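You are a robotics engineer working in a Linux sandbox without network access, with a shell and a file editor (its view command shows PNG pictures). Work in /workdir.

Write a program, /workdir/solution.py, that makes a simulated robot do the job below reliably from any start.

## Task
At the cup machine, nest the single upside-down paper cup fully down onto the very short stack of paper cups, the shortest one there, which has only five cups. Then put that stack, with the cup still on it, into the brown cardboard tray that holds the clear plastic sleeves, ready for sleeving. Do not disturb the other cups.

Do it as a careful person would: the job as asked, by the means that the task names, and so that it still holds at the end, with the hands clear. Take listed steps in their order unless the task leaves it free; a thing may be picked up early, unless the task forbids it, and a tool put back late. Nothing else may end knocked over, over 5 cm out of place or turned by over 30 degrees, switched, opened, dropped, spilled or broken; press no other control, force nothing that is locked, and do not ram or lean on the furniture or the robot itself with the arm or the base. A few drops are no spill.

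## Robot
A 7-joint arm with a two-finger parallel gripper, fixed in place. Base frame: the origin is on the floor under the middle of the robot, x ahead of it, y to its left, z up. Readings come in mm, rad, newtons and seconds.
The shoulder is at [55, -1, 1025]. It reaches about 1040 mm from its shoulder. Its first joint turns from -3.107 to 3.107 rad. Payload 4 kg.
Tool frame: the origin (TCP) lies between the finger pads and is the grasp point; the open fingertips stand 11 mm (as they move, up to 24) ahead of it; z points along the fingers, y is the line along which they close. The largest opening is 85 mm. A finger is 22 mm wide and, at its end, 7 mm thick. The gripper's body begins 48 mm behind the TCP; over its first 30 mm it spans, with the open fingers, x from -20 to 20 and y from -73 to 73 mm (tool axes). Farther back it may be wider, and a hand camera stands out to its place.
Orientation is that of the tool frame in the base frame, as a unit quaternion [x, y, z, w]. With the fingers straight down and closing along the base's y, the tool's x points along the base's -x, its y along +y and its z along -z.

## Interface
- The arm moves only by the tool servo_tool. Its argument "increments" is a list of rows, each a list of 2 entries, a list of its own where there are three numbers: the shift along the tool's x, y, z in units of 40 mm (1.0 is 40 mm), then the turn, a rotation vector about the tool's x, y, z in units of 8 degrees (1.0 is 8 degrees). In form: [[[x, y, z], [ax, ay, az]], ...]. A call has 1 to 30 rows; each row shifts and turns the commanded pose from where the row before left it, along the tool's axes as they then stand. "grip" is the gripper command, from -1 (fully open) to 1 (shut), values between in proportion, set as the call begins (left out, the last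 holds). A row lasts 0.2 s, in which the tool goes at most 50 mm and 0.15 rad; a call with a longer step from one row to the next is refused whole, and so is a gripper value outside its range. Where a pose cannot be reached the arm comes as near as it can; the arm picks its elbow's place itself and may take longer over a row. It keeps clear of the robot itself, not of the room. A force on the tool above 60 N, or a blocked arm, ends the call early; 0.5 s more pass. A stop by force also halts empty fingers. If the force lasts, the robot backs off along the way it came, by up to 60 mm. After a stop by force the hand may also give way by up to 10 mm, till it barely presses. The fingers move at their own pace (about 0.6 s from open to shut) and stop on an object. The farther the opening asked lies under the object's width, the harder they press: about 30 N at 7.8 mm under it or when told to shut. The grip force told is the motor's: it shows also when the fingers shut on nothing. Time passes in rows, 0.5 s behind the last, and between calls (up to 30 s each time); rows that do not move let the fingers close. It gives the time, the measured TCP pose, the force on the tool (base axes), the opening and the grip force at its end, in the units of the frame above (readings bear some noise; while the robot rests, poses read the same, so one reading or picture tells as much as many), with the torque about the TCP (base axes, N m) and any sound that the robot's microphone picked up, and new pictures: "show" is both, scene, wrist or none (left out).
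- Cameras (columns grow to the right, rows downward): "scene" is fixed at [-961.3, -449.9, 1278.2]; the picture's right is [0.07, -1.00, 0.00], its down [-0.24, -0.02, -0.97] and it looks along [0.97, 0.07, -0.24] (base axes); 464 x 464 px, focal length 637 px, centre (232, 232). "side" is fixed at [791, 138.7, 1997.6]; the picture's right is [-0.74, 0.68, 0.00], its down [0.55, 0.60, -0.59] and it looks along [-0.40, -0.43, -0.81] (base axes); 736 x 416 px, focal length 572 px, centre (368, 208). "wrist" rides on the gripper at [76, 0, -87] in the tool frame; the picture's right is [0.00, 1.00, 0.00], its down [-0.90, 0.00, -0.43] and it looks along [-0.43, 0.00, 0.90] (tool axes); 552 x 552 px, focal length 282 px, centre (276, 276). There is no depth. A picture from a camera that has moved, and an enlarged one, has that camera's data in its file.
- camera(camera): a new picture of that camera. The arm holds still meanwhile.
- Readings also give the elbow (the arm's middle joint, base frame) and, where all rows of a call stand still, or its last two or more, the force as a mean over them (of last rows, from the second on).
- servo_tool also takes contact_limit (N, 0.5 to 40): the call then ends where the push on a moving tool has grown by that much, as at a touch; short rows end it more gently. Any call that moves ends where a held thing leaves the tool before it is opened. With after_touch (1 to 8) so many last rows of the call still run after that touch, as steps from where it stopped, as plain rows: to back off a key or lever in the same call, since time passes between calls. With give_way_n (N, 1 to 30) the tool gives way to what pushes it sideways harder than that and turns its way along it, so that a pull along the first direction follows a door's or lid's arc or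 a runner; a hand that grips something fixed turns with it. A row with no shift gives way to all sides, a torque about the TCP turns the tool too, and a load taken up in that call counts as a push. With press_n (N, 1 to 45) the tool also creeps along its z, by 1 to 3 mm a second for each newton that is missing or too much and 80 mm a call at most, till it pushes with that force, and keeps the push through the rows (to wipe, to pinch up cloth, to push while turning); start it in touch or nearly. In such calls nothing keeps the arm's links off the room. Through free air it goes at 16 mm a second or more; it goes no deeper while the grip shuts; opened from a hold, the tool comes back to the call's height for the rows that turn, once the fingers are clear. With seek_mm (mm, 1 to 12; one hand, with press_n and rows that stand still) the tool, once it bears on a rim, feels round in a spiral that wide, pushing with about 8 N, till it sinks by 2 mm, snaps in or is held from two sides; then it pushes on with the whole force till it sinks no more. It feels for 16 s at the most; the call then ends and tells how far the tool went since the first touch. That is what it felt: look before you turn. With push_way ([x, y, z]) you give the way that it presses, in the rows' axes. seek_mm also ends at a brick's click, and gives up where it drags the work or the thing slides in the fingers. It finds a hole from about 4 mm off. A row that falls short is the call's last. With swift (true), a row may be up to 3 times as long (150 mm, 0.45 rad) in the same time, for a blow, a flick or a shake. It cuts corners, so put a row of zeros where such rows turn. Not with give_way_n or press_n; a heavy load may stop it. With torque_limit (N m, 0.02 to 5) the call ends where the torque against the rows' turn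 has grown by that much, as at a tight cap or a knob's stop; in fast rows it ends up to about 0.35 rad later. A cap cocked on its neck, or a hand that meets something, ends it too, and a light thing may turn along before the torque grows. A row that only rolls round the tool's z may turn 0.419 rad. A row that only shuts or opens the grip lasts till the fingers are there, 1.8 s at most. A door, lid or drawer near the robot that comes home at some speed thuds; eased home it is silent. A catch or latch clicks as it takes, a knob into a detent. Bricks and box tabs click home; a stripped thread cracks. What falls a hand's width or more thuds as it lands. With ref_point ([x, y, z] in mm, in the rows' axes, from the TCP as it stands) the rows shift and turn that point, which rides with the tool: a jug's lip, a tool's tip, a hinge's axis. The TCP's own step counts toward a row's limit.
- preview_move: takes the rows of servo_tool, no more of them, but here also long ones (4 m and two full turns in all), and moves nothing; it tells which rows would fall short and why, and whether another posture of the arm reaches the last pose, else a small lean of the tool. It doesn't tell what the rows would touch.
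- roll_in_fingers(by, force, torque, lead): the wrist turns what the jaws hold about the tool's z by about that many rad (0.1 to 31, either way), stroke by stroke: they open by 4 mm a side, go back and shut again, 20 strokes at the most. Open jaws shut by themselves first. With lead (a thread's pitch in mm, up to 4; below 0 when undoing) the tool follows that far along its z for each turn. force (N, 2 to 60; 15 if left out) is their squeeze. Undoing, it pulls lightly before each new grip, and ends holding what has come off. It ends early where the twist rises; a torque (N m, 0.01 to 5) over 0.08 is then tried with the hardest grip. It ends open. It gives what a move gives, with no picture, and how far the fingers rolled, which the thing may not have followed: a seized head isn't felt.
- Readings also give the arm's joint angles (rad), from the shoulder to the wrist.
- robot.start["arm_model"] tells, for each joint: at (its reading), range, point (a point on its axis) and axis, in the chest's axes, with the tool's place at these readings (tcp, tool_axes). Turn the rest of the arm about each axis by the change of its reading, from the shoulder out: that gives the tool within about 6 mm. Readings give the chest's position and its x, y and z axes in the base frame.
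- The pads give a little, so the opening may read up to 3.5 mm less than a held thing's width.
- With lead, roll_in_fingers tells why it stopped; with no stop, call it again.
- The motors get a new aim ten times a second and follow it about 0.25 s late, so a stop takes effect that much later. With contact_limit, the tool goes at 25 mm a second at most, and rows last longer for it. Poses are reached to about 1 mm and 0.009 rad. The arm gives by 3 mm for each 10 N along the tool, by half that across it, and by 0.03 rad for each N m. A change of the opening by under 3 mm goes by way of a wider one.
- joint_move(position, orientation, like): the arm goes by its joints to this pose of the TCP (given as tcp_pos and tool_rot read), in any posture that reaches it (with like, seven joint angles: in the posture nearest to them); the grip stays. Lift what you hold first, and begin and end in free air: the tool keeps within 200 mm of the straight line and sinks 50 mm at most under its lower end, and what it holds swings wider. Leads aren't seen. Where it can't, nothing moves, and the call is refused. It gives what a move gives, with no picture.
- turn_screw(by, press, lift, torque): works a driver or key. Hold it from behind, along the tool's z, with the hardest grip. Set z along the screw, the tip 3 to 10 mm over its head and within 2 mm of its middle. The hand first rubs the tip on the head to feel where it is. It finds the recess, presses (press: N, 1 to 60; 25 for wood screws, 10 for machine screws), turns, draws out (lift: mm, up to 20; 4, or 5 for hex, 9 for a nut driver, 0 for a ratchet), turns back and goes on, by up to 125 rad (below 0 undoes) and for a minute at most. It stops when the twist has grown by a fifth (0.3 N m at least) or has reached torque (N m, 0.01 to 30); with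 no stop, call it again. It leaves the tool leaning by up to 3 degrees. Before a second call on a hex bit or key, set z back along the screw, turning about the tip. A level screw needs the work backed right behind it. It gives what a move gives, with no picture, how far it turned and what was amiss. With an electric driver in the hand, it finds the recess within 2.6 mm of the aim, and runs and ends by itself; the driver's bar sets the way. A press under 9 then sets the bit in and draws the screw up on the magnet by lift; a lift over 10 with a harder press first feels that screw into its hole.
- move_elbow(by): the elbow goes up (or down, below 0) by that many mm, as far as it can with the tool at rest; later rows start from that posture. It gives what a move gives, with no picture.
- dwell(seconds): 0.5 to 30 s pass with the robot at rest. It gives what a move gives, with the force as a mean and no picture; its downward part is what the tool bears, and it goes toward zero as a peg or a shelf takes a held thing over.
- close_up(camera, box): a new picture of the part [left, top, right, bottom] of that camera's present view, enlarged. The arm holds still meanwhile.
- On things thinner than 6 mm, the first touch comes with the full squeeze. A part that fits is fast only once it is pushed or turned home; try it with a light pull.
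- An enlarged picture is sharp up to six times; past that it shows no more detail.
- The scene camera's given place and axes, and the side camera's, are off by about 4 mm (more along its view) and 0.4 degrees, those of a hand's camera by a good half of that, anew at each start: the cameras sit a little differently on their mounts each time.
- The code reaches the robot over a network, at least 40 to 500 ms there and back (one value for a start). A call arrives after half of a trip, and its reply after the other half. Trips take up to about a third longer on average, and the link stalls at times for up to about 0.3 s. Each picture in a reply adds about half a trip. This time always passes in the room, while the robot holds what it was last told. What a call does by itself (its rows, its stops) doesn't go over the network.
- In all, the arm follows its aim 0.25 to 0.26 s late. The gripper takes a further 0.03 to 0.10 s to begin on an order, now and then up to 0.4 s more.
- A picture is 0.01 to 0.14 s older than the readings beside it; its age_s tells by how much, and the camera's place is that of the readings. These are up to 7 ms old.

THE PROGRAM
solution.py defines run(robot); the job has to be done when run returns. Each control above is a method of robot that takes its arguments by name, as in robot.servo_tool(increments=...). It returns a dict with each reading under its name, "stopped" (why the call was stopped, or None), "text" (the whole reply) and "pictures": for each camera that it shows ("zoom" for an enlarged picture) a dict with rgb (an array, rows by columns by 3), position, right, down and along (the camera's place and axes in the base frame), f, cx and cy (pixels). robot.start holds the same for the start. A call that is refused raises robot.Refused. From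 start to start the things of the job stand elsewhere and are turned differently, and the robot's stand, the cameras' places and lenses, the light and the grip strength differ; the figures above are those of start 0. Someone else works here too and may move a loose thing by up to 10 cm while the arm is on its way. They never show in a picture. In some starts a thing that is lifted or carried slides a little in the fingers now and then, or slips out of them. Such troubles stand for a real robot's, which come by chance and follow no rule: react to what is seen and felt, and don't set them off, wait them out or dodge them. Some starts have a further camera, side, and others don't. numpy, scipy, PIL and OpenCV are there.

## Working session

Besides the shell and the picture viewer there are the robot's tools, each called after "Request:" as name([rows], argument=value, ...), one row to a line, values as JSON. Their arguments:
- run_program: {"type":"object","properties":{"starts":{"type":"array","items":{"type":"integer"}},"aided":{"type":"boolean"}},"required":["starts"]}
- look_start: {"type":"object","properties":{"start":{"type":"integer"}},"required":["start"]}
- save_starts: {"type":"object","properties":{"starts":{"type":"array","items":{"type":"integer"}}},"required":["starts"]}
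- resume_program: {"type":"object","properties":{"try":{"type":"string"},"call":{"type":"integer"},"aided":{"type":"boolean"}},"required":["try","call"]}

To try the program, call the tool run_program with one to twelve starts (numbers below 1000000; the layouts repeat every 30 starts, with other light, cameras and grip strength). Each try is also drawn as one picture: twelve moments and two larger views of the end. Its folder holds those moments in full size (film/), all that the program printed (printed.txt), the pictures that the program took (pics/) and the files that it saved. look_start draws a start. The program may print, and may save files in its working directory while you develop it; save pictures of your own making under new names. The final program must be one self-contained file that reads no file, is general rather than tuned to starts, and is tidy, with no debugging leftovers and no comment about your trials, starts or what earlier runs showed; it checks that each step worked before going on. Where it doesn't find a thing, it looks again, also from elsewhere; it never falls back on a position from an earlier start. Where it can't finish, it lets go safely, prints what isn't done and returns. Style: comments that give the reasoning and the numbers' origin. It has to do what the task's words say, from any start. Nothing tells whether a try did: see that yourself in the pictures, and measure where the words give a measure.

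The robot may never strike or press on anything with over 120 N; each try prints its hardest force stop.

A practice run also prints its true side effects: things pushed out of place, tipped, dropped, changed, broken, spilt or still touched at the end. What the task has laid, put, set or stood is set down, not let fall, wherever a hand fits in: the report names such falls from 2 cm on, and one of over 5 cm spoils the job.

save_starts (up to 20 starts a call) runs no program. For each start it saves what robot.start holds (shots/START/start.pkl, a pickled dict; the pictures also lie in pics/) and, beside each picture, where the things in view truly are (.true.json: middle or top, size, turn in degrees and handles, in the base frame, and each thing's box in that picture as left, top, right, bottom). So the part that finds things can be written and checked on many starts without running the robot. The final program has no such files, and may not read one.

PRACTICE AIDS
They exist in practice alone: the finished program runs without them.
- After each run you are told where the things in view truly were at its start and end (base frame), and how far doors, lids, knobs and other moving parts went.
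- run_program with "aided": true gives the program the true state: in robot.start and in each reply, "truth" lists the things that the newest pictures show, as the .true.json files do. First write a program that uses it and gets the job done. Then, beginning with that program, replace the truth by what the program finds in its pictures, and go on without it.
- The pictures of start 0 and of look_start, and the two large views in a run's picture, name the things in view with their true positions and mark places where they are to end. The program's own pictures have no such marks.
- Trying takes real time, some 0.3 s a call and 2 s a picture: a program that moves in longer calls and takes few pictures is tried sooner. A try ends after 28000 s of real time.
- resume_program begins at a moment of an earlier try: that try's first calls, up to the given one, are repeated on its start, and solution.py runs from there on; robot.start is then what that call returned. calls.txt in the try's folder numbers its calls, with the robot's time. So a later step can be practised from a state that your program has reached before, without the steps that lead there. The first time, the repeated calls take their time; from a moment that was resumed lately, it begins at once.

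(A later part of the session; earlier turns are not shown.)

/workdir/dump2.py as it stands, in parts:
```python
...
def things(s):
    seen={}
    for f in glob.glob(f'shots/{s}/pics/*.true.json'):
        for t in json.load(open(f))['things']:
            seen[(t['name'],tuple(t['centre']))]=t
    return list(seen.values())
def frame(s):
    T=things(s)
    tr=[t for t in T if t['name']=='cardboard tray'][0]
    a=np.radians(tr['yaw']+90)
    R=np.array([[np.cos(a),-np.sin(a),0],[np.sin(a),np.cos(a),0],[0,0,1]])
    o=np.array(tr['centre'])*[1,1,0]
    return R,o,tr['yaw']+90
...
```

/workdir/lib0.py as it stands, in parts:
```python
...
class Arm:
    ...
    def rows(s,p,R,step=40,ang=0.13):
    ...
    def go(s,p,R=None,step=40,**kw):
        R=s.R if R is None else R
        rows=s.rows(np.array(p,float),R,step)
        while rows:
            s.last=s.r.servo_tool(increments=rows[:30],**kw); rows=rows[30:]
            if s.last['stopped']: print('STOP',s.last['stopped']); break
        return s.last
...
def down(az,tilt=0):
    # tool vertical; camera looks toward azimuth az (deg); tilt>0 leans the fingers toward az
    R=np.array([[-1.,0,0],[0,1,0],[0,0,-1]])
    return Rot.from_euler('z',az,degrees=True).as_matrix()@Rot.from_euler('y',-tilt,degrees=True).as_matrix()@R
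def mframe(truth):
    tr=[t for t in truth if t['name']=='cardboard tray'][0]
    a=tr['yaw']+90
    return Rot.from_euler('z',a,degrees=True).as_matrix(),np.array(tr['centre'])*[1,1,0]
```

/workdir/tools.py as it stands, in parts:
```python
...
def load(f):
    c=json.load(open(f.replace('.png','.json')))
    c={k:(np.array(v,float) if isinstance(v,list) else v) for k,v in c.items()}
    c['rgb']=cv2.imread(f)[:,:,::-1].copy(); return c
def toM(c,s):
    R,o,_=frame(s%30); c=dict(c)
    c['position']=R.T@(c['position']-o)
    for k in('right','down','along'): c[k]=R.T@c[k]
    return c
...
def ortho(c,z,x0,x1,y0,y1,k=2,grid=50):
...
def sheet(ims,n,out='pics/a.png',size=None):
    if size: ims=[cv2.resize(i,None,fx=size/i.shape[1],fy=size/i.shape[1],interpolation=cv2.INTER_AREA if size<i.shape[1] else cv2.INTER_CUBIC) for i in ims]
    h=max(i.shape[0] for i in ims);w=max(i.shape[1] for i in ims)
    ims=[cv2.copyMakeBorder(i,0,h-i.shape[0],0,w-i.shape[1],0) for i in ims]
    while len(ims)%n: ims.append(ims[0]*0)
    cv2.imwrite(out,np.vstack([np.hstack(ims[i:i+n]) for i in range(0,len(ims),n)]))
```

View /workdir/pics/a.png

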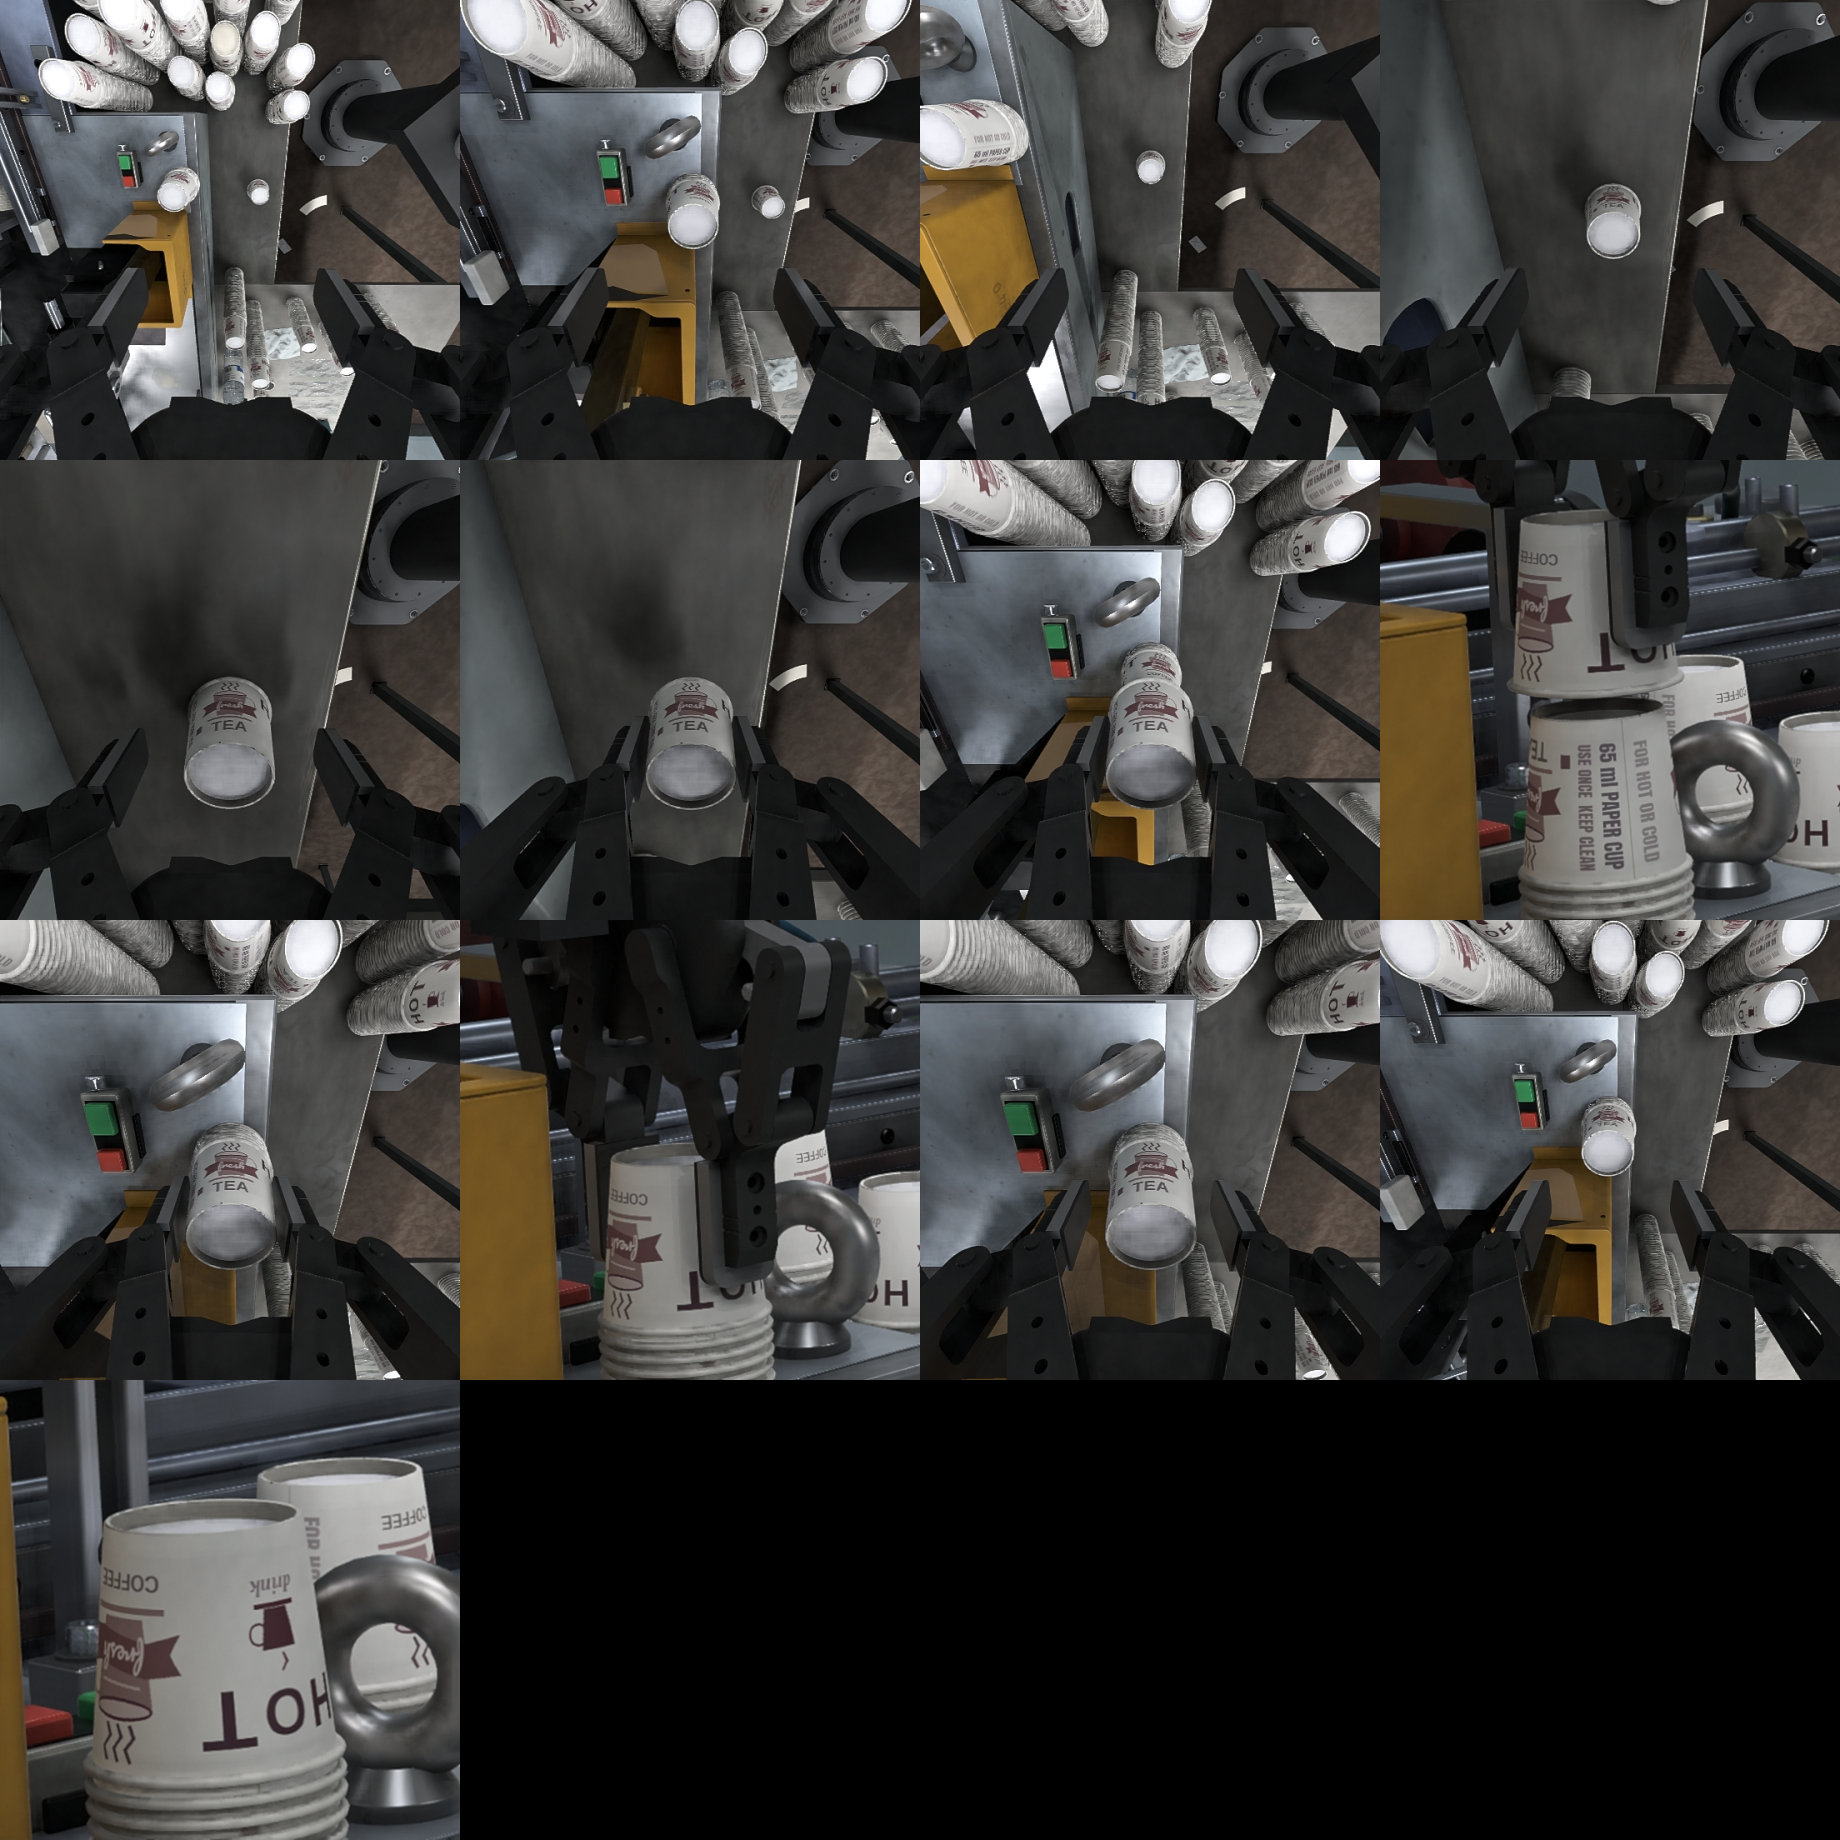

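```bash
cd /workdir
python3 - <<'E'
from tools import *
d='runs/004_start1/pics/'
C={n:toM(load(d+f'{n:03d}_wrist.png'),1) for n in (2,4,6,18,31,34)}
for n,c in C.items(): print(n,c['position'].round())
ims=[ortho(C[4],935,70,270,370,570,3,20),ortho(C[33 if 0 else 31],965,70,270,370,570,3,20),ortho(C[2],1035,70,270,470,670,3,20),ortho(C[4],965,70,270,370,570,3,20),ortho(C[4],1035,70,270,470,670,3,20),ortho(C[2],935,70,270,370,570,3,20)]
sheet(ims,3)
E
```

```text
2 [  47.  390. 1288.]
4 [ 122.  405. 1167.]
6 [ -14.  467. 1165.]
18 [ 120.  405. 1138.]
31 [ 121.  404. 1084.]
34 [ 119.  404. 1163.]
```

View /workdir/pics/a.png

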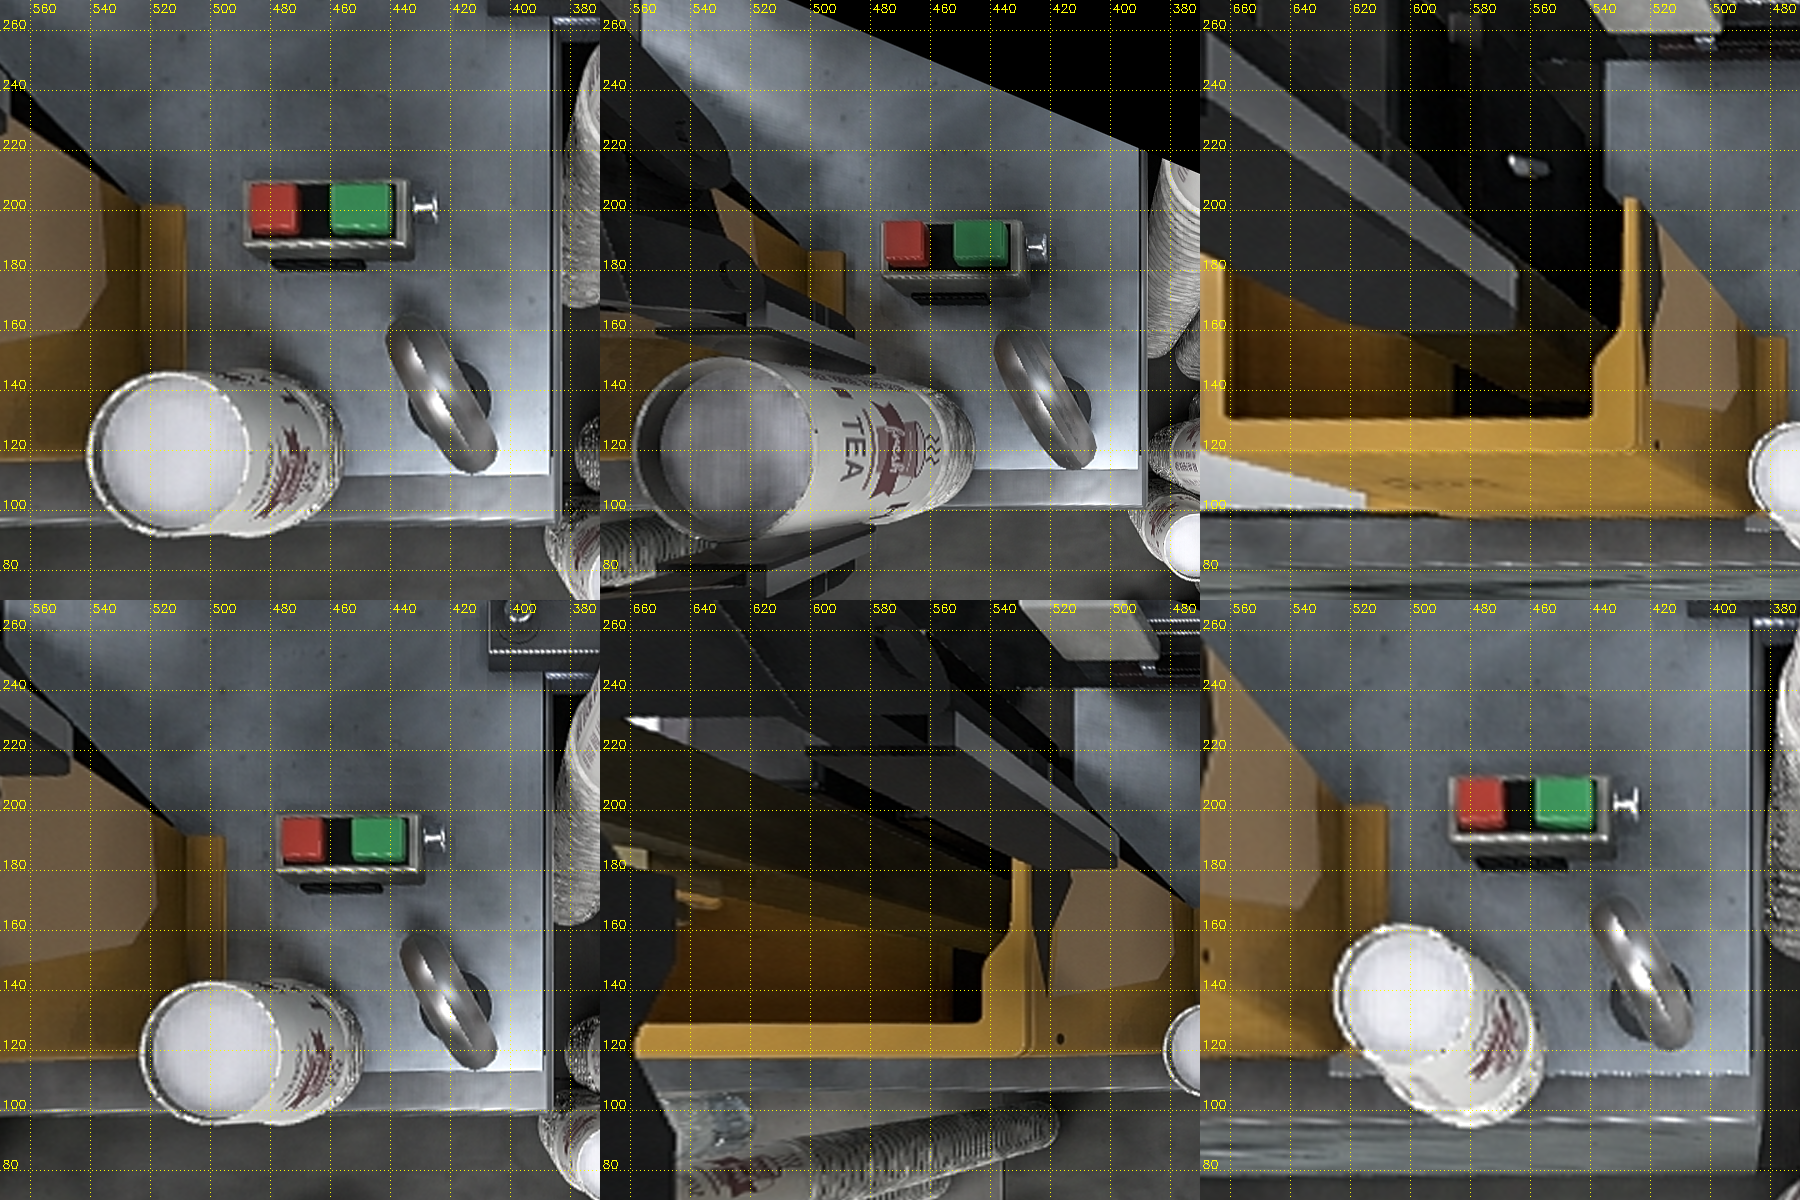

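```bash
cd /workdir
python3 - <<'E'
from tools import *
fs=sorted(glob.glob('runs/003_start0/pics/*wrist.png'))[-9:]
C=[toM(load(f),0) for f in fs]
ims=[ortho(C[i],z,-180,200,-170,210,1.6,20) for z in (760,815) for i in (0,1)]
sheet(ims,2)
E
```

```text
Traceback (most recent call last):
  File "<stdin>", line 4, in <module>
  File "/workdir/tools.py", line 28, in ortho
    r=int((x1-x)*k);im[r,::4]=(0,255,255);cv2.putText(im,str(x),(2,r-2),0,0.4,(0,255,255))
                    ~~^^^^^^^
IndexError: index 608 is out of bounds for axis 0 with size 608
```

View /workdir/pics/a.png

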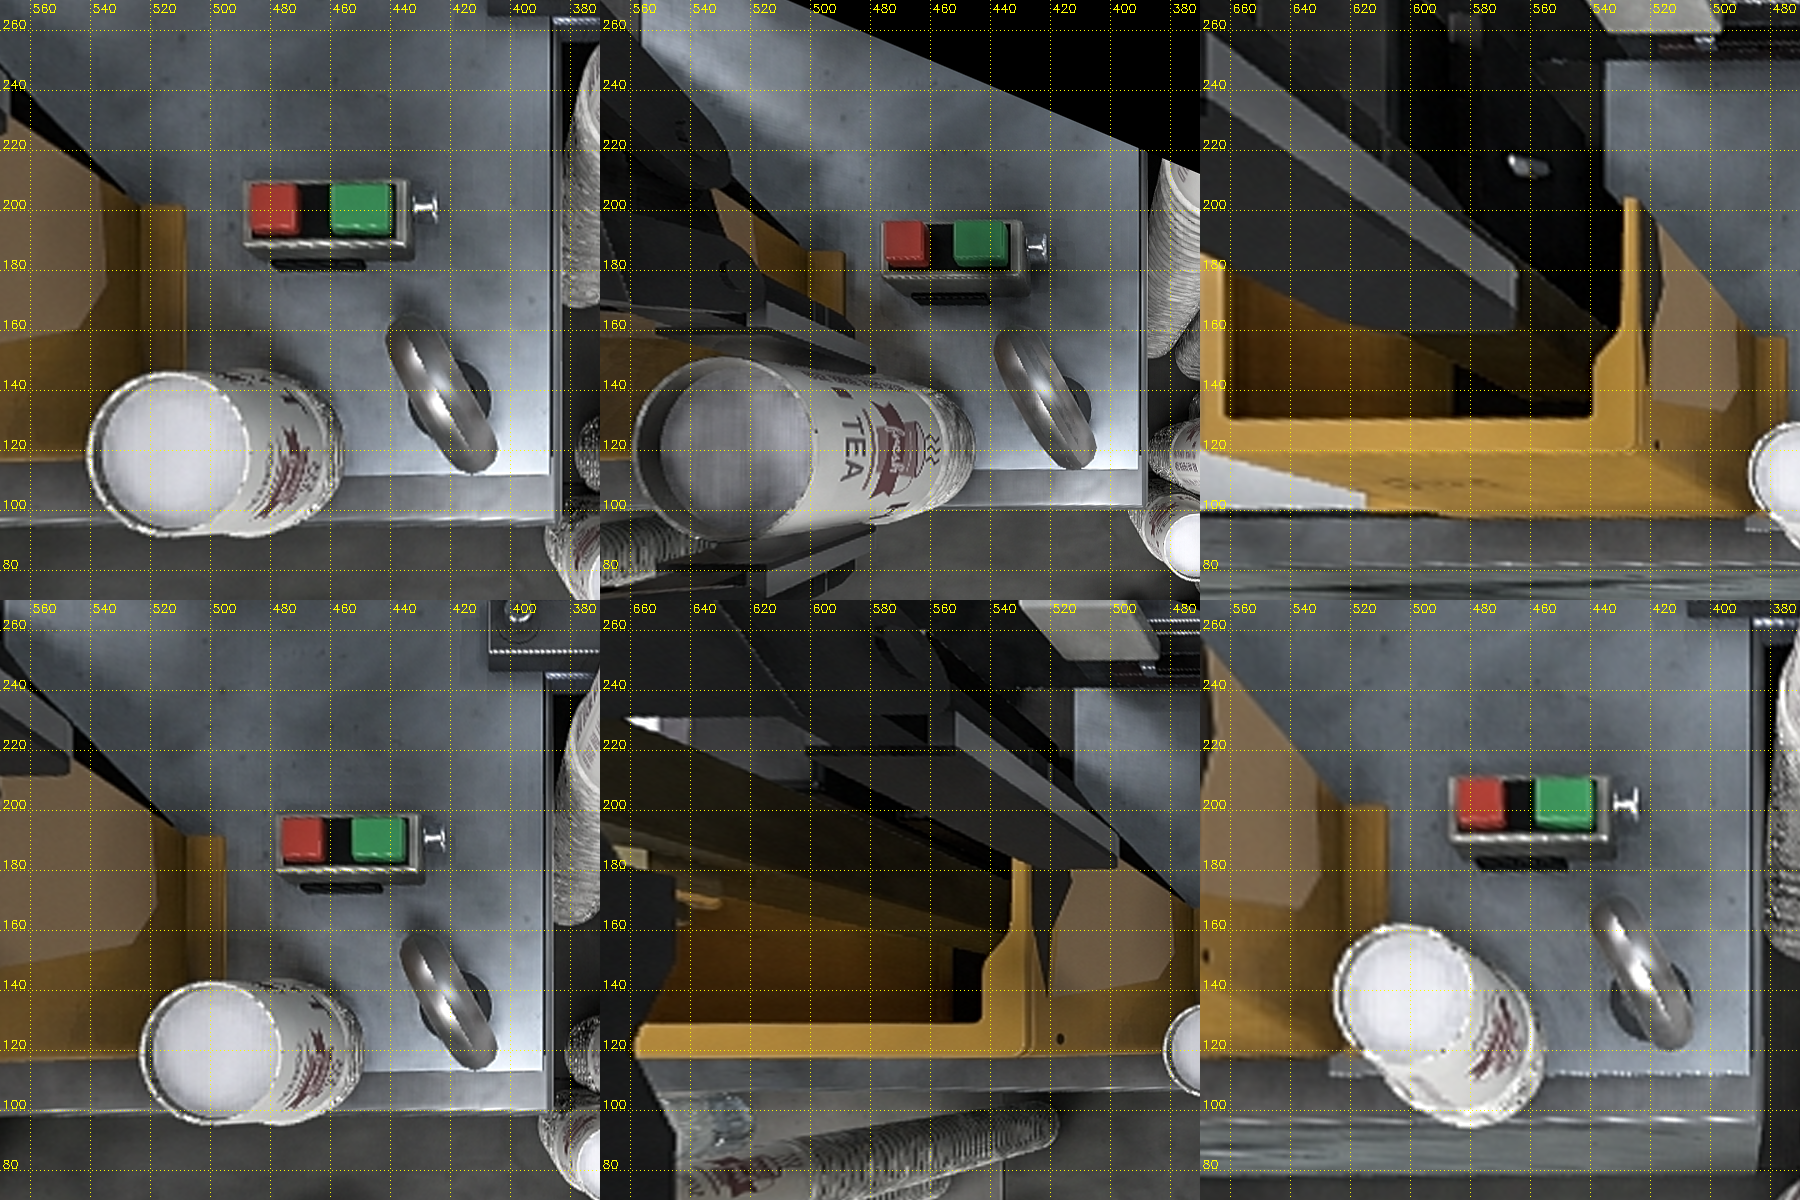

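```bash
cd /workdir; sed -i 's/r=int((x1-x)\*k);im/r=min(im.shape[0]-1,int((x1-x)*k));im/' tools.py; python3 - <<'E'
from tools import *
fs=sorted(glob.glob('runs/003_start0/pics/*wrist.png'))[-9:]
C=[toM(load(f),0) for f in fs]
ims=[ortho(C[i],z,-180,200,-170,210,1.5,40) for z in (760,815) for i in (0,1)]
sheet(ims,2,'pics/b.png')
E
```

```text
(no output)
```

View /workdir/pics/b.png

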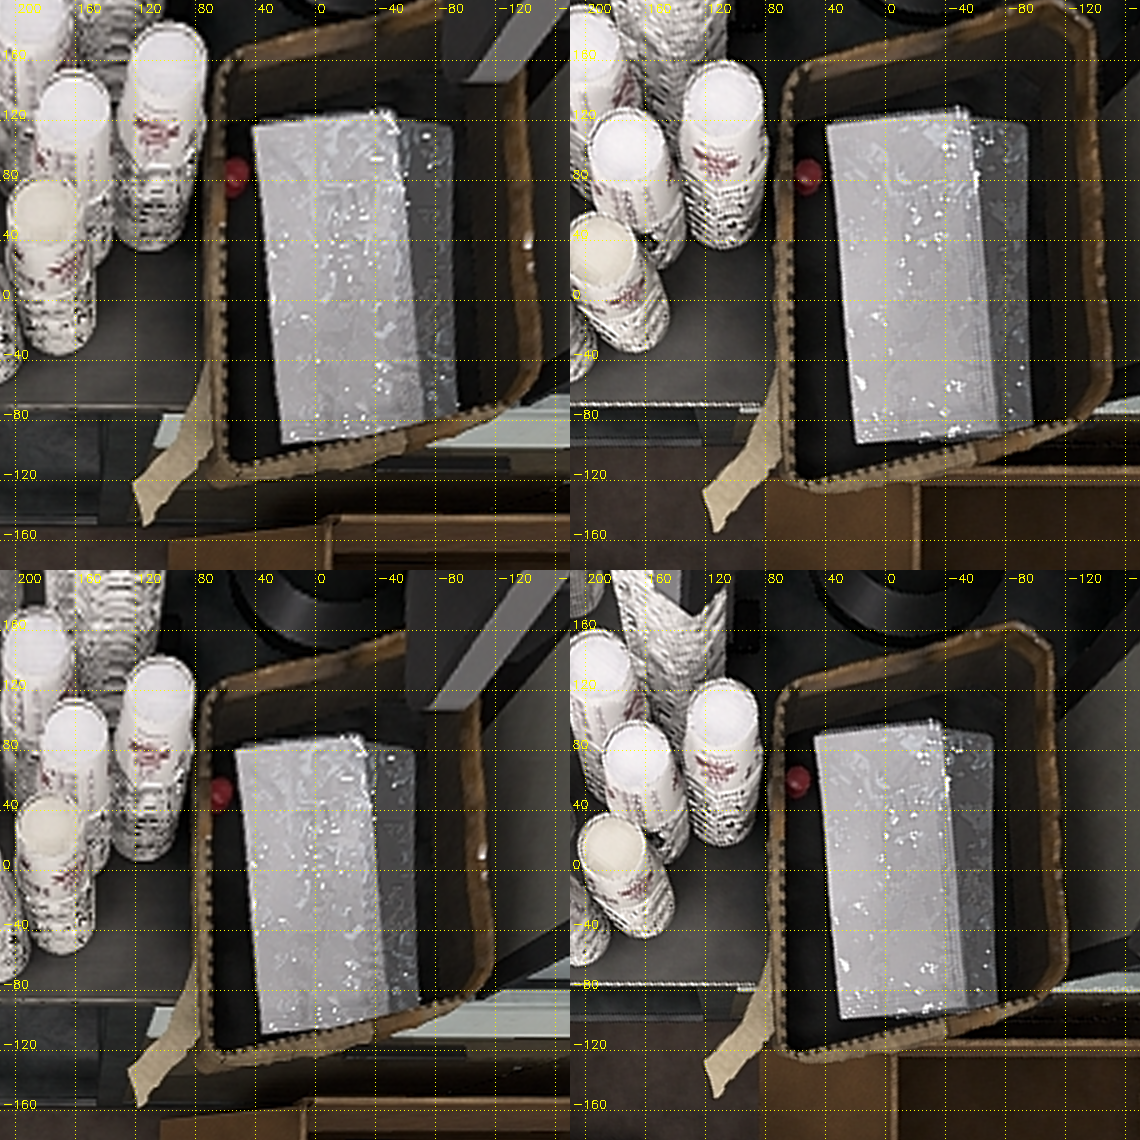

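```bash
cd /workdir
cat lib0.py > solution.py; cat >> solution.py <<'E'
def run(robot):
    a=Arm(robot)
    tr=robot.start['truth']
    Rm,o=mframe(tr)
    W=lambda *p:Rm@np.array(p,float)+o
    M=lambda p:Rm.T@(np.array(p,float)-o)
    R=Rm@down(75,20)
    p=W(-20,480,1100)
    q1=np.arctan2(p[1],p[0]-55); az=np.arctan2(-R[1,0],-R[0,0])
    a.last=robot.joint_move(position=p.tolist(),orientation=Rot.from_matrix(R).as_quat().tolist(),like=[q1,0.2,0,1.3,0,1.6,(az-q1)%(2*np.pi)-np.pi])
    def log(n,t): print(n,np.round(R.T@(a.p-t),1),np.round(np.degrees(Rot.from_matrix(R.T@a.R).as_rotvec()),2),a.last['time'])
    log('home',p)
    Z=[[0,0,0],[0,0,0]]
    t=p.copy()
    for i in range(10):
        d=np.array([0,0,(-1)**i*30.]) if i<6 else np.array([0,(-1)**i*30.,0])
        a.last=robot.servo_tool(increments=[[(d/80).tolist(),[0,0,0]]]*2); t=t+R@d; log('open',t)
        if i%3==0:
            a.last=robot.servo_tool(increments=[Z]*2); log('  zero',t)
            a.last=robot.dwell(seconds=1); log('  dwell',t)
    for i in range(6):
        a.go(p,R);log('corr',p)
    for i in range(6):
        t=p-[0,0,10*i+10]
        a.go(t,R,step=2);log('slow',t)
    for i in range(4):
        t=p-[0,0,60*(i%2)]
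        a.last=robot.servo_tool(increments=a.rows(t,R,20)+[Z]*3);log('zer',t)
E
```

```text
(no output)
```

Request:
run_program(starts=[1], aided=true)

```text
start 1: the program ran to its end; ended at 45 s after 35 calls; force stops 0; side effects: none; picture: runs/005_start1/film.png
truly, at the start (base frame, mm): paper cup stack middle [517.0, -394.0, 970.0], turned 27.0 degrees; cardboard tray middle [93.0, -648.0, 784.0], turned -135.0 degrees; top cup middle [224.0, -470.0, 859.0], turned 134.0 degrees; top cup middle [206.0, -518.0, 859.0], turned 174.0 degrees; main switch middle [-103.0, -745.0, 1310.0], turned to 90.0 degrees (shut 0.0, open 90.0); paper cup stack middle [224.0, -470.0, 815.0], turned 134.0 degrees; top cup middle [288.0, -389.0, 876.0], turned -105.0 degrees; paper cup stack middle [205.0, -518.0, 815.0], turned 174.0 degrees; top cup middle [301.0, -507.0, 918.0], turned -80.0 degrees; top cup middle [301.0, -446.0, 880.0], turned -135.0 degrees
truly, at the end (base frame, mm): paper cup stack middle [517.0, -394.0, 970.0], turned 27.0 degrees; cardboard tray middle [93.0, -648.0, 784.0], turned -135.0 degrees; top cup middle [324.0, -349.0, 872.0], turned 61.0 degrees; top cup middle [288.0, -389.0, 876.0], turned -105.0 degrees; deck stop button middle [563.0, -451.0, 955.0], slid to -0.0 (shut 0.0, open 3.0); deck start button middle [544.0, -469.0, 955.0], slid to -0.0 (shut 0.0, open 3.0); paper cup stack middle [326.0, -349.0, 821.0], turned 61.0 degrees; top cup middle [301.0, -446.0, 880.0], turned -135.0 degrees; top cup middle [343.0, -476.0, 880.0], turned 135.0 degrees; top cup middle [363.0, -524.0, 939.0], turned 15.0 degrees; top cup middle [410.0, -546.0, 977.0], turned -168.0 degrees; paper cup stack middle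 [289.0, -388.0, 823.0], turned -105.0 degrees; paper cup stack middle [389.0, -447.0, 817.0], turned 8.0 degrees; top cup middle [467.0, -254.0, 775.0], turned -135.0 degrees; top cup middle [301.0, -507.0, 918.0], turned -80.0 degrees; paper cup stack middle [410.0, -546.0, 924.0], turned -168.0 degrees
truly, parts that move: main switch turns from 0 (shut) to 90 (open) degrees: 90 at the start, 90 to 90 on the way, 90 at the end; deck stop button slides from 0 (shut) to 3 (open) mm: -0 at the start, -0 to -0 on the way, -0 at the end; deck start button slides from 0 (shut) to 3 (open) mm: -0 at the start, -0 to -0 on the way, -0 at the end
home [-0.4  0.6  0.4] [ 0.1   0.48 -0.01] 3.1
open [-0.6 -0.1  1.1] [-0.1   0.05  0.25] 4.1
  zero [-0.4 -0.1  0.6] [-0.1   0.05  0.25] 5.0
  dwell [-0.4 -0.1  0.7] [-0.1   0.05  0.25] 6.6
open [-0.2 -0.4 -0. ] [ 0.04 -0.03  0.23] 7.5
open [-1.3  1.   0.1] [-0.1   0.05  0.25] 8.5
open [-0.9  0.5 -0. ] [ 0.04 -0.03  0.23] 9.5
  zero [-1.1  0.6  0.4] [-0.1   0.05  0.25] 10.4
  dwell [-1.2  0.6  0.3] [-0.1   0.05  0.25] 12.0
open [-0.8  1.   0.7] [-0.1   0.05  0.25] 12.9
open [ 0.3 -0.3 -0.5] [ 0.04 -0.03  0.23] 13.9
open [-0.3 -0.1 -0.4] [ 0.04 -0.03  0.23] 14.8
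  zero [-0.3  0.3 -0.1] [-0.1   0.05  0.25] 15.8
  dwell [-0.3  0.3 -0.1] [-0.1   0.05  0.25] 17.4
open [0.5 1.1 0. ] [-0.22  0.03  0.16] 18.3
open [ 0.5 -0.2 -0.1] [-0.04 -0.18  0.21] 19.3
open [-0.1 -0.9  1.2] [-0.22  0.03  0.16] 20.2
  zero [-0.2 -0.8  0.9] [-0.1   0.05  0.25] 21.2
  dwell [-0.2 -0.8  1. ] [-0.1   0.05  0.25] 22.7
corr [ 0.1  0.1 -0.8] [-0.07 -0.06  0.25] 23.5
corr [0.1 0.1 0.3] [ 0.19  0.29 -0.5 ] 24.2
corr [ 0.   0.  -0.9] [ 0.24 -0.45  0.05] 25.0
corr [1.3 0.4 0.7] [-0.45  0.21 -0.16] 25.8
corr [-0.6 -0.4 -1.3] [ 0.1  -0.26  0.19] 26.5
corr [-0.8  0.3  0.1] [ 0.05 -0.15  0.08] 27.3
slow [-0.1  0.5  0.5] [0.12 0.47 0.1 ] 29.0
slow [0.  0.5 0.7] [-0.04 -0.15 -0.38] 30.6
slow [ 0.3 -0.9 -0. ] [ 0.18 -0.23  0.06] 32.2
slow [0.2 1.8 0.4] [-0.25  0.14  0.17] 33.7
slow [-0.7 -0.6  0.4] [-0.15  0.27  0.26] 35.3
slow [-0.1 -1.  -0.7] [ 0.18 -0.23  0.06] 36.8
zer [-0.2  0.1 -2. ] [-0.01  0.23 -0.36] 38.6
zer [-0.4  0.2  2.1] [0.07 0.23 0.11] 40.6
zer [-0.4  0.4  0. ] [-0.23 -0.21 -0.23] 42.5
zer [ 1.3 -0.8  0.1] [-0.15 -0.21  0.23] 44.5
```

```bash
cd /workdir; cat $(ls -d runs/* | tail -1)/printed.txt
```

```text
home [-0.4  0.6  0.4] [ 0.1   0.48 -0.01] 3.1
open [-0.6 -0.1  1.1] [-0.1   0.05  0.25] 4.1
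  zero [-0.4 -0.1  0.6] [-0.1   0.05  0.25] 5.0
  dwell [-0.4 -0.1  0.7] [-0.1   0.05  0.25] 6.6
open [-0.2 -0.4 -0. ] [ 0.04 -0.03  0.23] 7.5
open [-1.3  1.   0.1] [-0.1   0.05  0.25] 8.5
open [-0.9  0.5 -0. ] [ 0.04 -0.03  0.23] 9.5
  zero [-1.1  0.6  0.4] [-0.1   0.05  0.25] 10.4
  dwell [-1.2  0.6  0.3] [-0.1   0.05  0.25] 12.0
open [-0.8  1.   0.7] [-0.1   0.05  0.25] 12.9
open [ 0.3 -0.3 -0.5] [ 0.04 -0.03  0.23] 13.9
open [-0.3 -0.1 -0.4] [ 0.04 -0.03  0.23] 14.8
  zero [-0.3  0.3 -0.1] [-0.1   0.05  0.25] 15.8
  dwell [-0.3  0.3 -0.1] [-0.1   0.05  0.25] 17.4
open [0.5 1.1 0. ] [-0.22  0.03  0.16] 18.3
open [ 0.5 -0.2 -0.1] [-0.04 -0.18  0.21] 19.3
open [-0.1 -0.9  1.2] [-0.22  0.03  0.16] 20.2
  zero [-0.2 -0.8  0.9] [-0.1   0.05  0.25] 21.2
  dwell [-0.2 -0.8  1. ] [-0.1   0.05  0.25] 22.7
corr [ 0.1  0.1 -0.8] [-0.07 -0.06  0.25] 23.5
corr [0.1 0.1 0.3] [ 0.19  0.29 -0.5 ] 24.2
corr [ 0.   0.  -0.9] [ 0.24 -0.45  0.05] 25.0
corr [1.3 0.4 0.7] [-0.45  0.21 -0.16] 25.8
corr [-0.6 -0.4 -1.3] [ 0.1  -0.26  0.19] 26.5
corr [-0.8  0.3  0.1] [ 0.05 -0.15  0.08] 27.3
slow [-0.1  0.5  0.5] [0.12 0.47 0.1 ] 29.0
slow [0.  0.5 0.7] [-0.04 -0.15 -0.38] 30.6
slow [ 0.3 -0.9 -0. ] [ 0.18 -0.23  0.06] 32.2
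slow [0.2 1.8 0.4] [-0.25  0.14  0.17] 33.7
slow [-0.7 -0.6  0.4] [-0.15  0.27  0.26] 35.3
slow [-0.1 -1.  -0.7] [ 0.18 -0.23  0.06] 36.8
zer [-0.2  0.1 -2. ] [-0.01  0.23 -0.36] 38.6
zer [-0.4  0.2  2.1] [0.07 0.23 0.11] 40.6
zer [-0.4  0.4  0. ] [-0.23 -0.21 -0.23] 42.5
zer [ 1.3 -0.8  0.1] [-0.15 -0.21  0.23] 44.5
```

```bash
cd /workdir
cat > clear.py <<'E'
import numpy as np
from lib0 import down
from dump2 import *
def boxpts(x,y,z,step=4):
    g=[np.linspace(a,b,max(2,int((b-a)/step)+1)) for a,b in (x,y,z)]
    return np.stack(np.meshgrid(*g),-1).reshape(-1,3)
def hand(op):
    h=op/2; tip=21 if op<70 else 14
    P=[]
    for s in(1,-1):
        P+=[boxpts((-11,11),(h,h+7),(tip-38,tip))*[1,s,1],boxpts((-13.5,13.5),(h,h+14),(tip-48,tip-25))*[1,s,1],boxpts((-19,19),(h-5,h+32),(tip-65,tip-45))*[1,s,1]]
    P+=[boxpts((-20,20),(-70,70),(-100,-48),8),boxpts((-55,40),(-20,20),(-125,-85),6),boxpts((-38,38),(-38,38),(-300,-100),12),boxpts((65,100),(-14,14),(-122,-87),6)]
    return np.vstack(P)
def dbox(P,lo,hi): return np.linalg.norm(np.maximum(np.maximum(np.array(lo)-P,P-hi),0),axis=1).min()
def eye(P):
    d=P-[137,421,967];u=np.array([0.9,0.44,0]);n=np.array([-.44,.9,0])
    return (np.hypot(np.hypot(d@u,d[:,2])-18,d@n)-6.5).min()
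def clear(p,R,op):
    P=hand(op)@R.T+p
    return dict(guard=dbox(P,(117,523,935),(202,665,1038)),block=dbox(P,(150,560,1040),(600,645,1200)),btn=dbox(P,(180,423,935),(202,481,959)),eye=eye(P),deck=dbox(P,(97,387,700),(600,900,935)),
      cups=min(dbox(P,(x-25,y-25,700),(x+25,y+25,z)) for x,y,z in[(152,296,1002),(235,352,989),(103,277,964),(180,350,1000),(67,350,890),(192,263,1018)]))
def reach(sh,p,R): return np.linalg.norm(p-309.5*R[:,2]-sh)
if __name__=='__main__':
  S=[]
  for s in range(30):
    R,o,yaw=frame(s); st=[t for t in things(s) if t['name']=='paper cup stack' and t['size'][2]<90][0]
    S.append((R.T@(np.array([60,0,1025])-o),R.T@(np.array(st['centre'])-o)))
  for az,t in [(90,0),(90,15),(80,15),(75,20),(70,20),(70,25),(65,25),(60,20),(60,25),(65,30)]:
    R=down(az,t)
    r=[reach(sh,np.array([*st[:2],1048]),R) for sh,st in S]
    c=[clear(np.array([*st[:2],997]),R,56) for sh,st in S]
    c2=clear(np.array([124,474,968]),R,60)
    print(az,t,'reach',np.sort(r)[-5:].round(),{k:round(min(x[k] for x in c)) for k in c[0]},{k:round(v) for k,v in c2.items()})
E
python3 clear.py
```

```text
90 0 reach [722. 739. 739. 755. 770.] {'guard': 23, 'block': 24, 'btn': 17, 'eye': 11, 'deck': 41, 'cups': 66} {'guard': 15, 'block': 32, 'btn': 18, 'eye': 25, 'deck': 12, 'cups': 58}
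90 15 reach [712. 729. 735. 751. 757.] {'guard': 26, 'block': 48, 'btn': 15, 'eye': 15, 'deck': 39, 'cups': 55} {'guard': 32, 'block': 55, 'btn': 15, 'eye': 17, 'deck': 10, 'cups': 31}
80 15 reach [700. 716. 722. 739. 745.] {'guard': 20, 'block': 46, 'btn': 15, 'eye': 10, 'deck': 39, 'cups': 49} {'guard': 31, 'block': 58, 'btn': 17, 'eye': 12, 'deck': 10, 'cups': 42}
75 20 reach [684. 700. 708. 725. 728.] {'guard': 16, 'block': 53, 'btn': 15, 'eye': 8, 'deck': 39, 'cups': 42} {'guard': 30, 'block': 67, 'btn': 16, 'eye': 7, 'deck': 10, 'cups': 39}
70 20 reach [676. 692. 700. 717. 721.] {'guard': 14, 'block': 52, 'btn': 15, 'eye': 5, 'deck': 39, 'cups': 38} {'guard': 27, 'block': 67, 'btn': 15, 'eye': 4, 'deck': 10, 'cups': 42}
70 25 reach [667. 681. 690. 707. 708.] {'guard': 12, 'block': 60, 'btn': 14, 'eye': 6, 'deck': 38, 'cups': 36} {'guard': 26, 'block': 76, 'btn': 15, 'eye': 2, 'deck': 9, 'cups': 37}
65 25 reach [657. 671. 680. 697. 699.] {'guard': 10, 'block': 59, 'btn': 14, 'eye': 4, 'deck': 38, 'cups': 33} {'guard': 23, 'block': 75, 'btn': 15, 'eye': -1, 'deck': 9, 'cups': 33}
60 20 reach [661. 678. 685. 701. 706.] {'guard': 8, 'block': 50, 'btn': 15, 'eye': 0, 'deck': 39, 'cups': 31} {'guard': 21, 'block': 65, 'btn': 15, 'eye': -1, 'deck': 10, 'cups': 34}
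60 25 reach [647. 662. 671. 688. 689.] {'guard': 8, 'block': 57, 'btn': 14, 'eye': 1, 'deck': 38, 'cups': 29} {'guard': 20, 'block': 74, 'btn': 15, 'eye': -4, 'deck': 9, 'cups': 30}
65 30 reach [646. 658. 669. 684. 686.] {'guard': 9, 'block': 67, 'btn': 14, 'eye': 5, 'deck': 38, 'cups': 30} {'guard': 22, 'block': 84, 'btn': 14, 'eye': -3, 'deck': 9, 'cups': 28}
```

```bash
cd /workdir
cat > lib1.py <<'E'
import numpy as np, pickle
from scipy.spatial.transform import Rotation as Rot
Z=[[0,0,0],[0,0,0]]
def down(az,tilt=0):
    R=np.array([[-1.,0,0],[0,1,0],[0,0,-1]])
    return Rot.from_euler('z',az,degrees=True).as_matrix()@Rot.from_euler('y',-tilt,degrees=True).as_matrix()@R
def mframe(truth):
    tr=[t for t in truth if t['name']=='cardboard tray'][0]
    a=tr['yaw']+90
    return Rot.from_euler('z',a,degrees=True).as_matrix(),np.array(tr['centre'])*[1,1,0]
class Arm:
    def __init__(s, robot):
        s.r=robot; s.last=robot.start; s.sync()
    def sync(s): s.cp,s.cR=s.p,s.R
    @property
    def p(s): return np.array(s.last['tcp_pos'],float)
    @property
    def R(s): return Rot.from_quat(s.last['tool_rot']).as_matrix()
    def go(s,p,R=None,step=30,**kw):
        p=np.array(p,float);R=s.cR if R is None else R
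        p0,R0=s.cp,s.cR
        rv=Rot.from_matrix(R0.T@R).as_rotvec()
        n=int(max(1,np.ceil(np.linalg.norm(p-p0)/step),np.ceil(np.linalg.norm(rv)/0.12)))
        rows=[];Rc=R0
        for i in range(n):
            rows.append([(Rc.T@(p-p0)/n/40).tolist(),(rv/n/np.radians(8)).tolist()])
            Rc=Rc@Rot.from_rotvec(rv/n).as_matrix()
        while rows:
            s.last=s.r.servo_tool(increments=rows[:30],**kw); rows=rows[30:]
            if s.last['stopped']: s.sync(); return s.last
        s.cp,s.cR=p,R
        if np.linalg.norm(s.p-p)>4: print('   short by',np.round(s.p-p,1)); s.sync()
        return s.last
    def grip(s,w,n=1,**kw):
        s.last=s.r.servo_tool(increments=[Z]*n,grip=1-2*w/85,**kw); return s.last
    def jump(s,p,R):
        q1=np.arctan2(p[1],p[0]-60); az=np.arctan2(-R[1,1]*0+R[0,1]*-1,R[1,1])
        s.last=s.r.joint_move(position=list(map(float,p)),orientation=Rot.from_matrix(R).as_quat().tolist(),like=[q1,0.2,0,1.3,0,1.6,(az-q1)%(2*np.pi)-np.pi]); s.cp,s.cR=np.array(p,float),R
E
cat lib1.py > solution.py; cat >> solution.py <<'E'
def run(robot):
    try: job(robot)
    finally: print('.'*1600)
def job(robot):
    a=Arm(robot)
    tr=robot.start['truth']
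    Rm,o=mframe(tr)
    W=lambda *p:Rm@np.array(p,float)+o
    M=lambda p:Rm.T@(np.array(p,float)-o)
    S={}; L=[]
    def log(n):
        r=a.last; s=''
        for t in r.get('truth',[]):
            c=M(t['centre'])
            k=None
            if t['name']=='paper cup stack' and t['size'][2]<90 and max(t['size'])<100: k='st'
            if t['name']=='cardboard tray': k='tray'
            if t['name']=='top cup' and (430<c[1]<740 or c[1]<80 or c[2]<820): k='cup'
            if k:
                S[k]=c
                if k!='tray' or np.hypot(*c[:2])>3: s+=f" | {k} {np.round(c)} t{t['tilt']}"
        print(n,np.round(M(a.p)),'Fz',r['contact_force'][2],'op',r['opening'],r['gripper_force'],r['time'],r['stopped'] or '',s)
        if r['pictures']:
            L.append(dict(tag=n,pic={k:v for k,v in r['pictures']['wrist'].items()},tcp=r['tcp_pos'],rot=r['tool_rot'],opening=r['opening'],truth=r.get('truth'),Rm=Rm,o=o)); pickle.dump(L,open('log.pkl','wb'))
    def lost():
        if a.last['stopped'] and 'left' in a.last['stopped'] or a.last['gripper_force']<2:
            print(a.last['text'][:700]); a.go(a.cp,show='wrist'); log('LOST'); return True
    D=lambda az,t=20:Rm@down(az,t)
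    sh=np.array([60,0,1025.])
    def azfor(p,t=20):
        for az in range(90,50,-2):
            if np.linalg.norm(p-309.5*D(az,t)[:,2]-sh)<718: break
        return az
    a.jump(W(-100,480,1150),D(70,10)); a.go(a.cp,show='wrist'); log('survey')
    a.go(W(20,500,1100),D(75,10),show='wrist');log('survey2')
    c=S['cup']
    a.go(W(c[0],c[1]+20,900),D(90),show='wrist');log('overcup')
    c=S['cup']
    a.go(W(c[0],c[1],830),D(90),grip=1-2*66/85,show='wrist');log('overcup2')
    c=S['cup']
    a.go(W(c[0],c[1],788),step=15,show='wrist');log('atcup')
    a.grip(40,2,show='wrist');log('grip')
    a.go(W(c[0],c[1],850),show='wrist');log('lift')
    if lost(): return
    st=S['st']; az=azfor(W(st[0],st[1],1052)); print('az',az)
    a.go(W(c[0],c[1],1060),D(az),show='wrist');log('high')
    if lost(): return
    a.go(W(st[0]-55,st[1],1056),show='wrist');log('near')
    if lost(): return
    st=S['st']; off=M(a.p)-S['cup']; print('off',off.round(1))
    a.go(W(st[0]+off[0],st[1]+off[1],1006+25+5+off[2]),show='wrist');log('above')
    if lost(): return
    a.go(W(st[0]+off[0],st[1]+off[1],985-5+off[2]),step=5,contact_limit=6,show='wrist');log('down')
    a.go(a.cp+[0,0,1.5]);log('ease')
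    a.go(W(124+off[0],476+off[1],a.cp[2]),step=5,show='wrist');log('slide')
    a.grip(60,2);log('open')
    st=S['st']
    a.go(W(st[0],st[1],1045),show='wrist');log('up')
    a.go(W(st[0],st[1],1020),D(90))
    st=S['st']
    a.go(W(st[0],st[1],968),step=8,contact_limit=6,show='wrist');log('low')
    a.grip(44,2,show='wrist');log('grip2')
    a.go(W(st[0],st[1],985),step=10,show='wrist');log('lift2')
    if lost(): return
    a.go(W(-10,476,985),show='wrist');log('out')
    if lost(): return
    a.go(W(-60,380,975),D(40),show='wrist');log('turn')
    if lost(): return
    a.go(W(-50,20,975),D(15),show='wrist');log('carry')
    if lost(): return
    t=S['tray']+[8,-12,0]
    a.go(W(t[0],t[1],850),show='wrist');log('overtray')
    if lost(): return
    a.go(W(t[0],t[1],780),step=5,contact_limit=3,show='wrist');log('set')
    a.grip(64,2,show='wrist');log('open')
    a.go(a.cp+[0,0,100],show='wrist');log('up')
    a.go(W(-100,60,1000),show='wrist');log('end')
E
```

```text
(no output)
```

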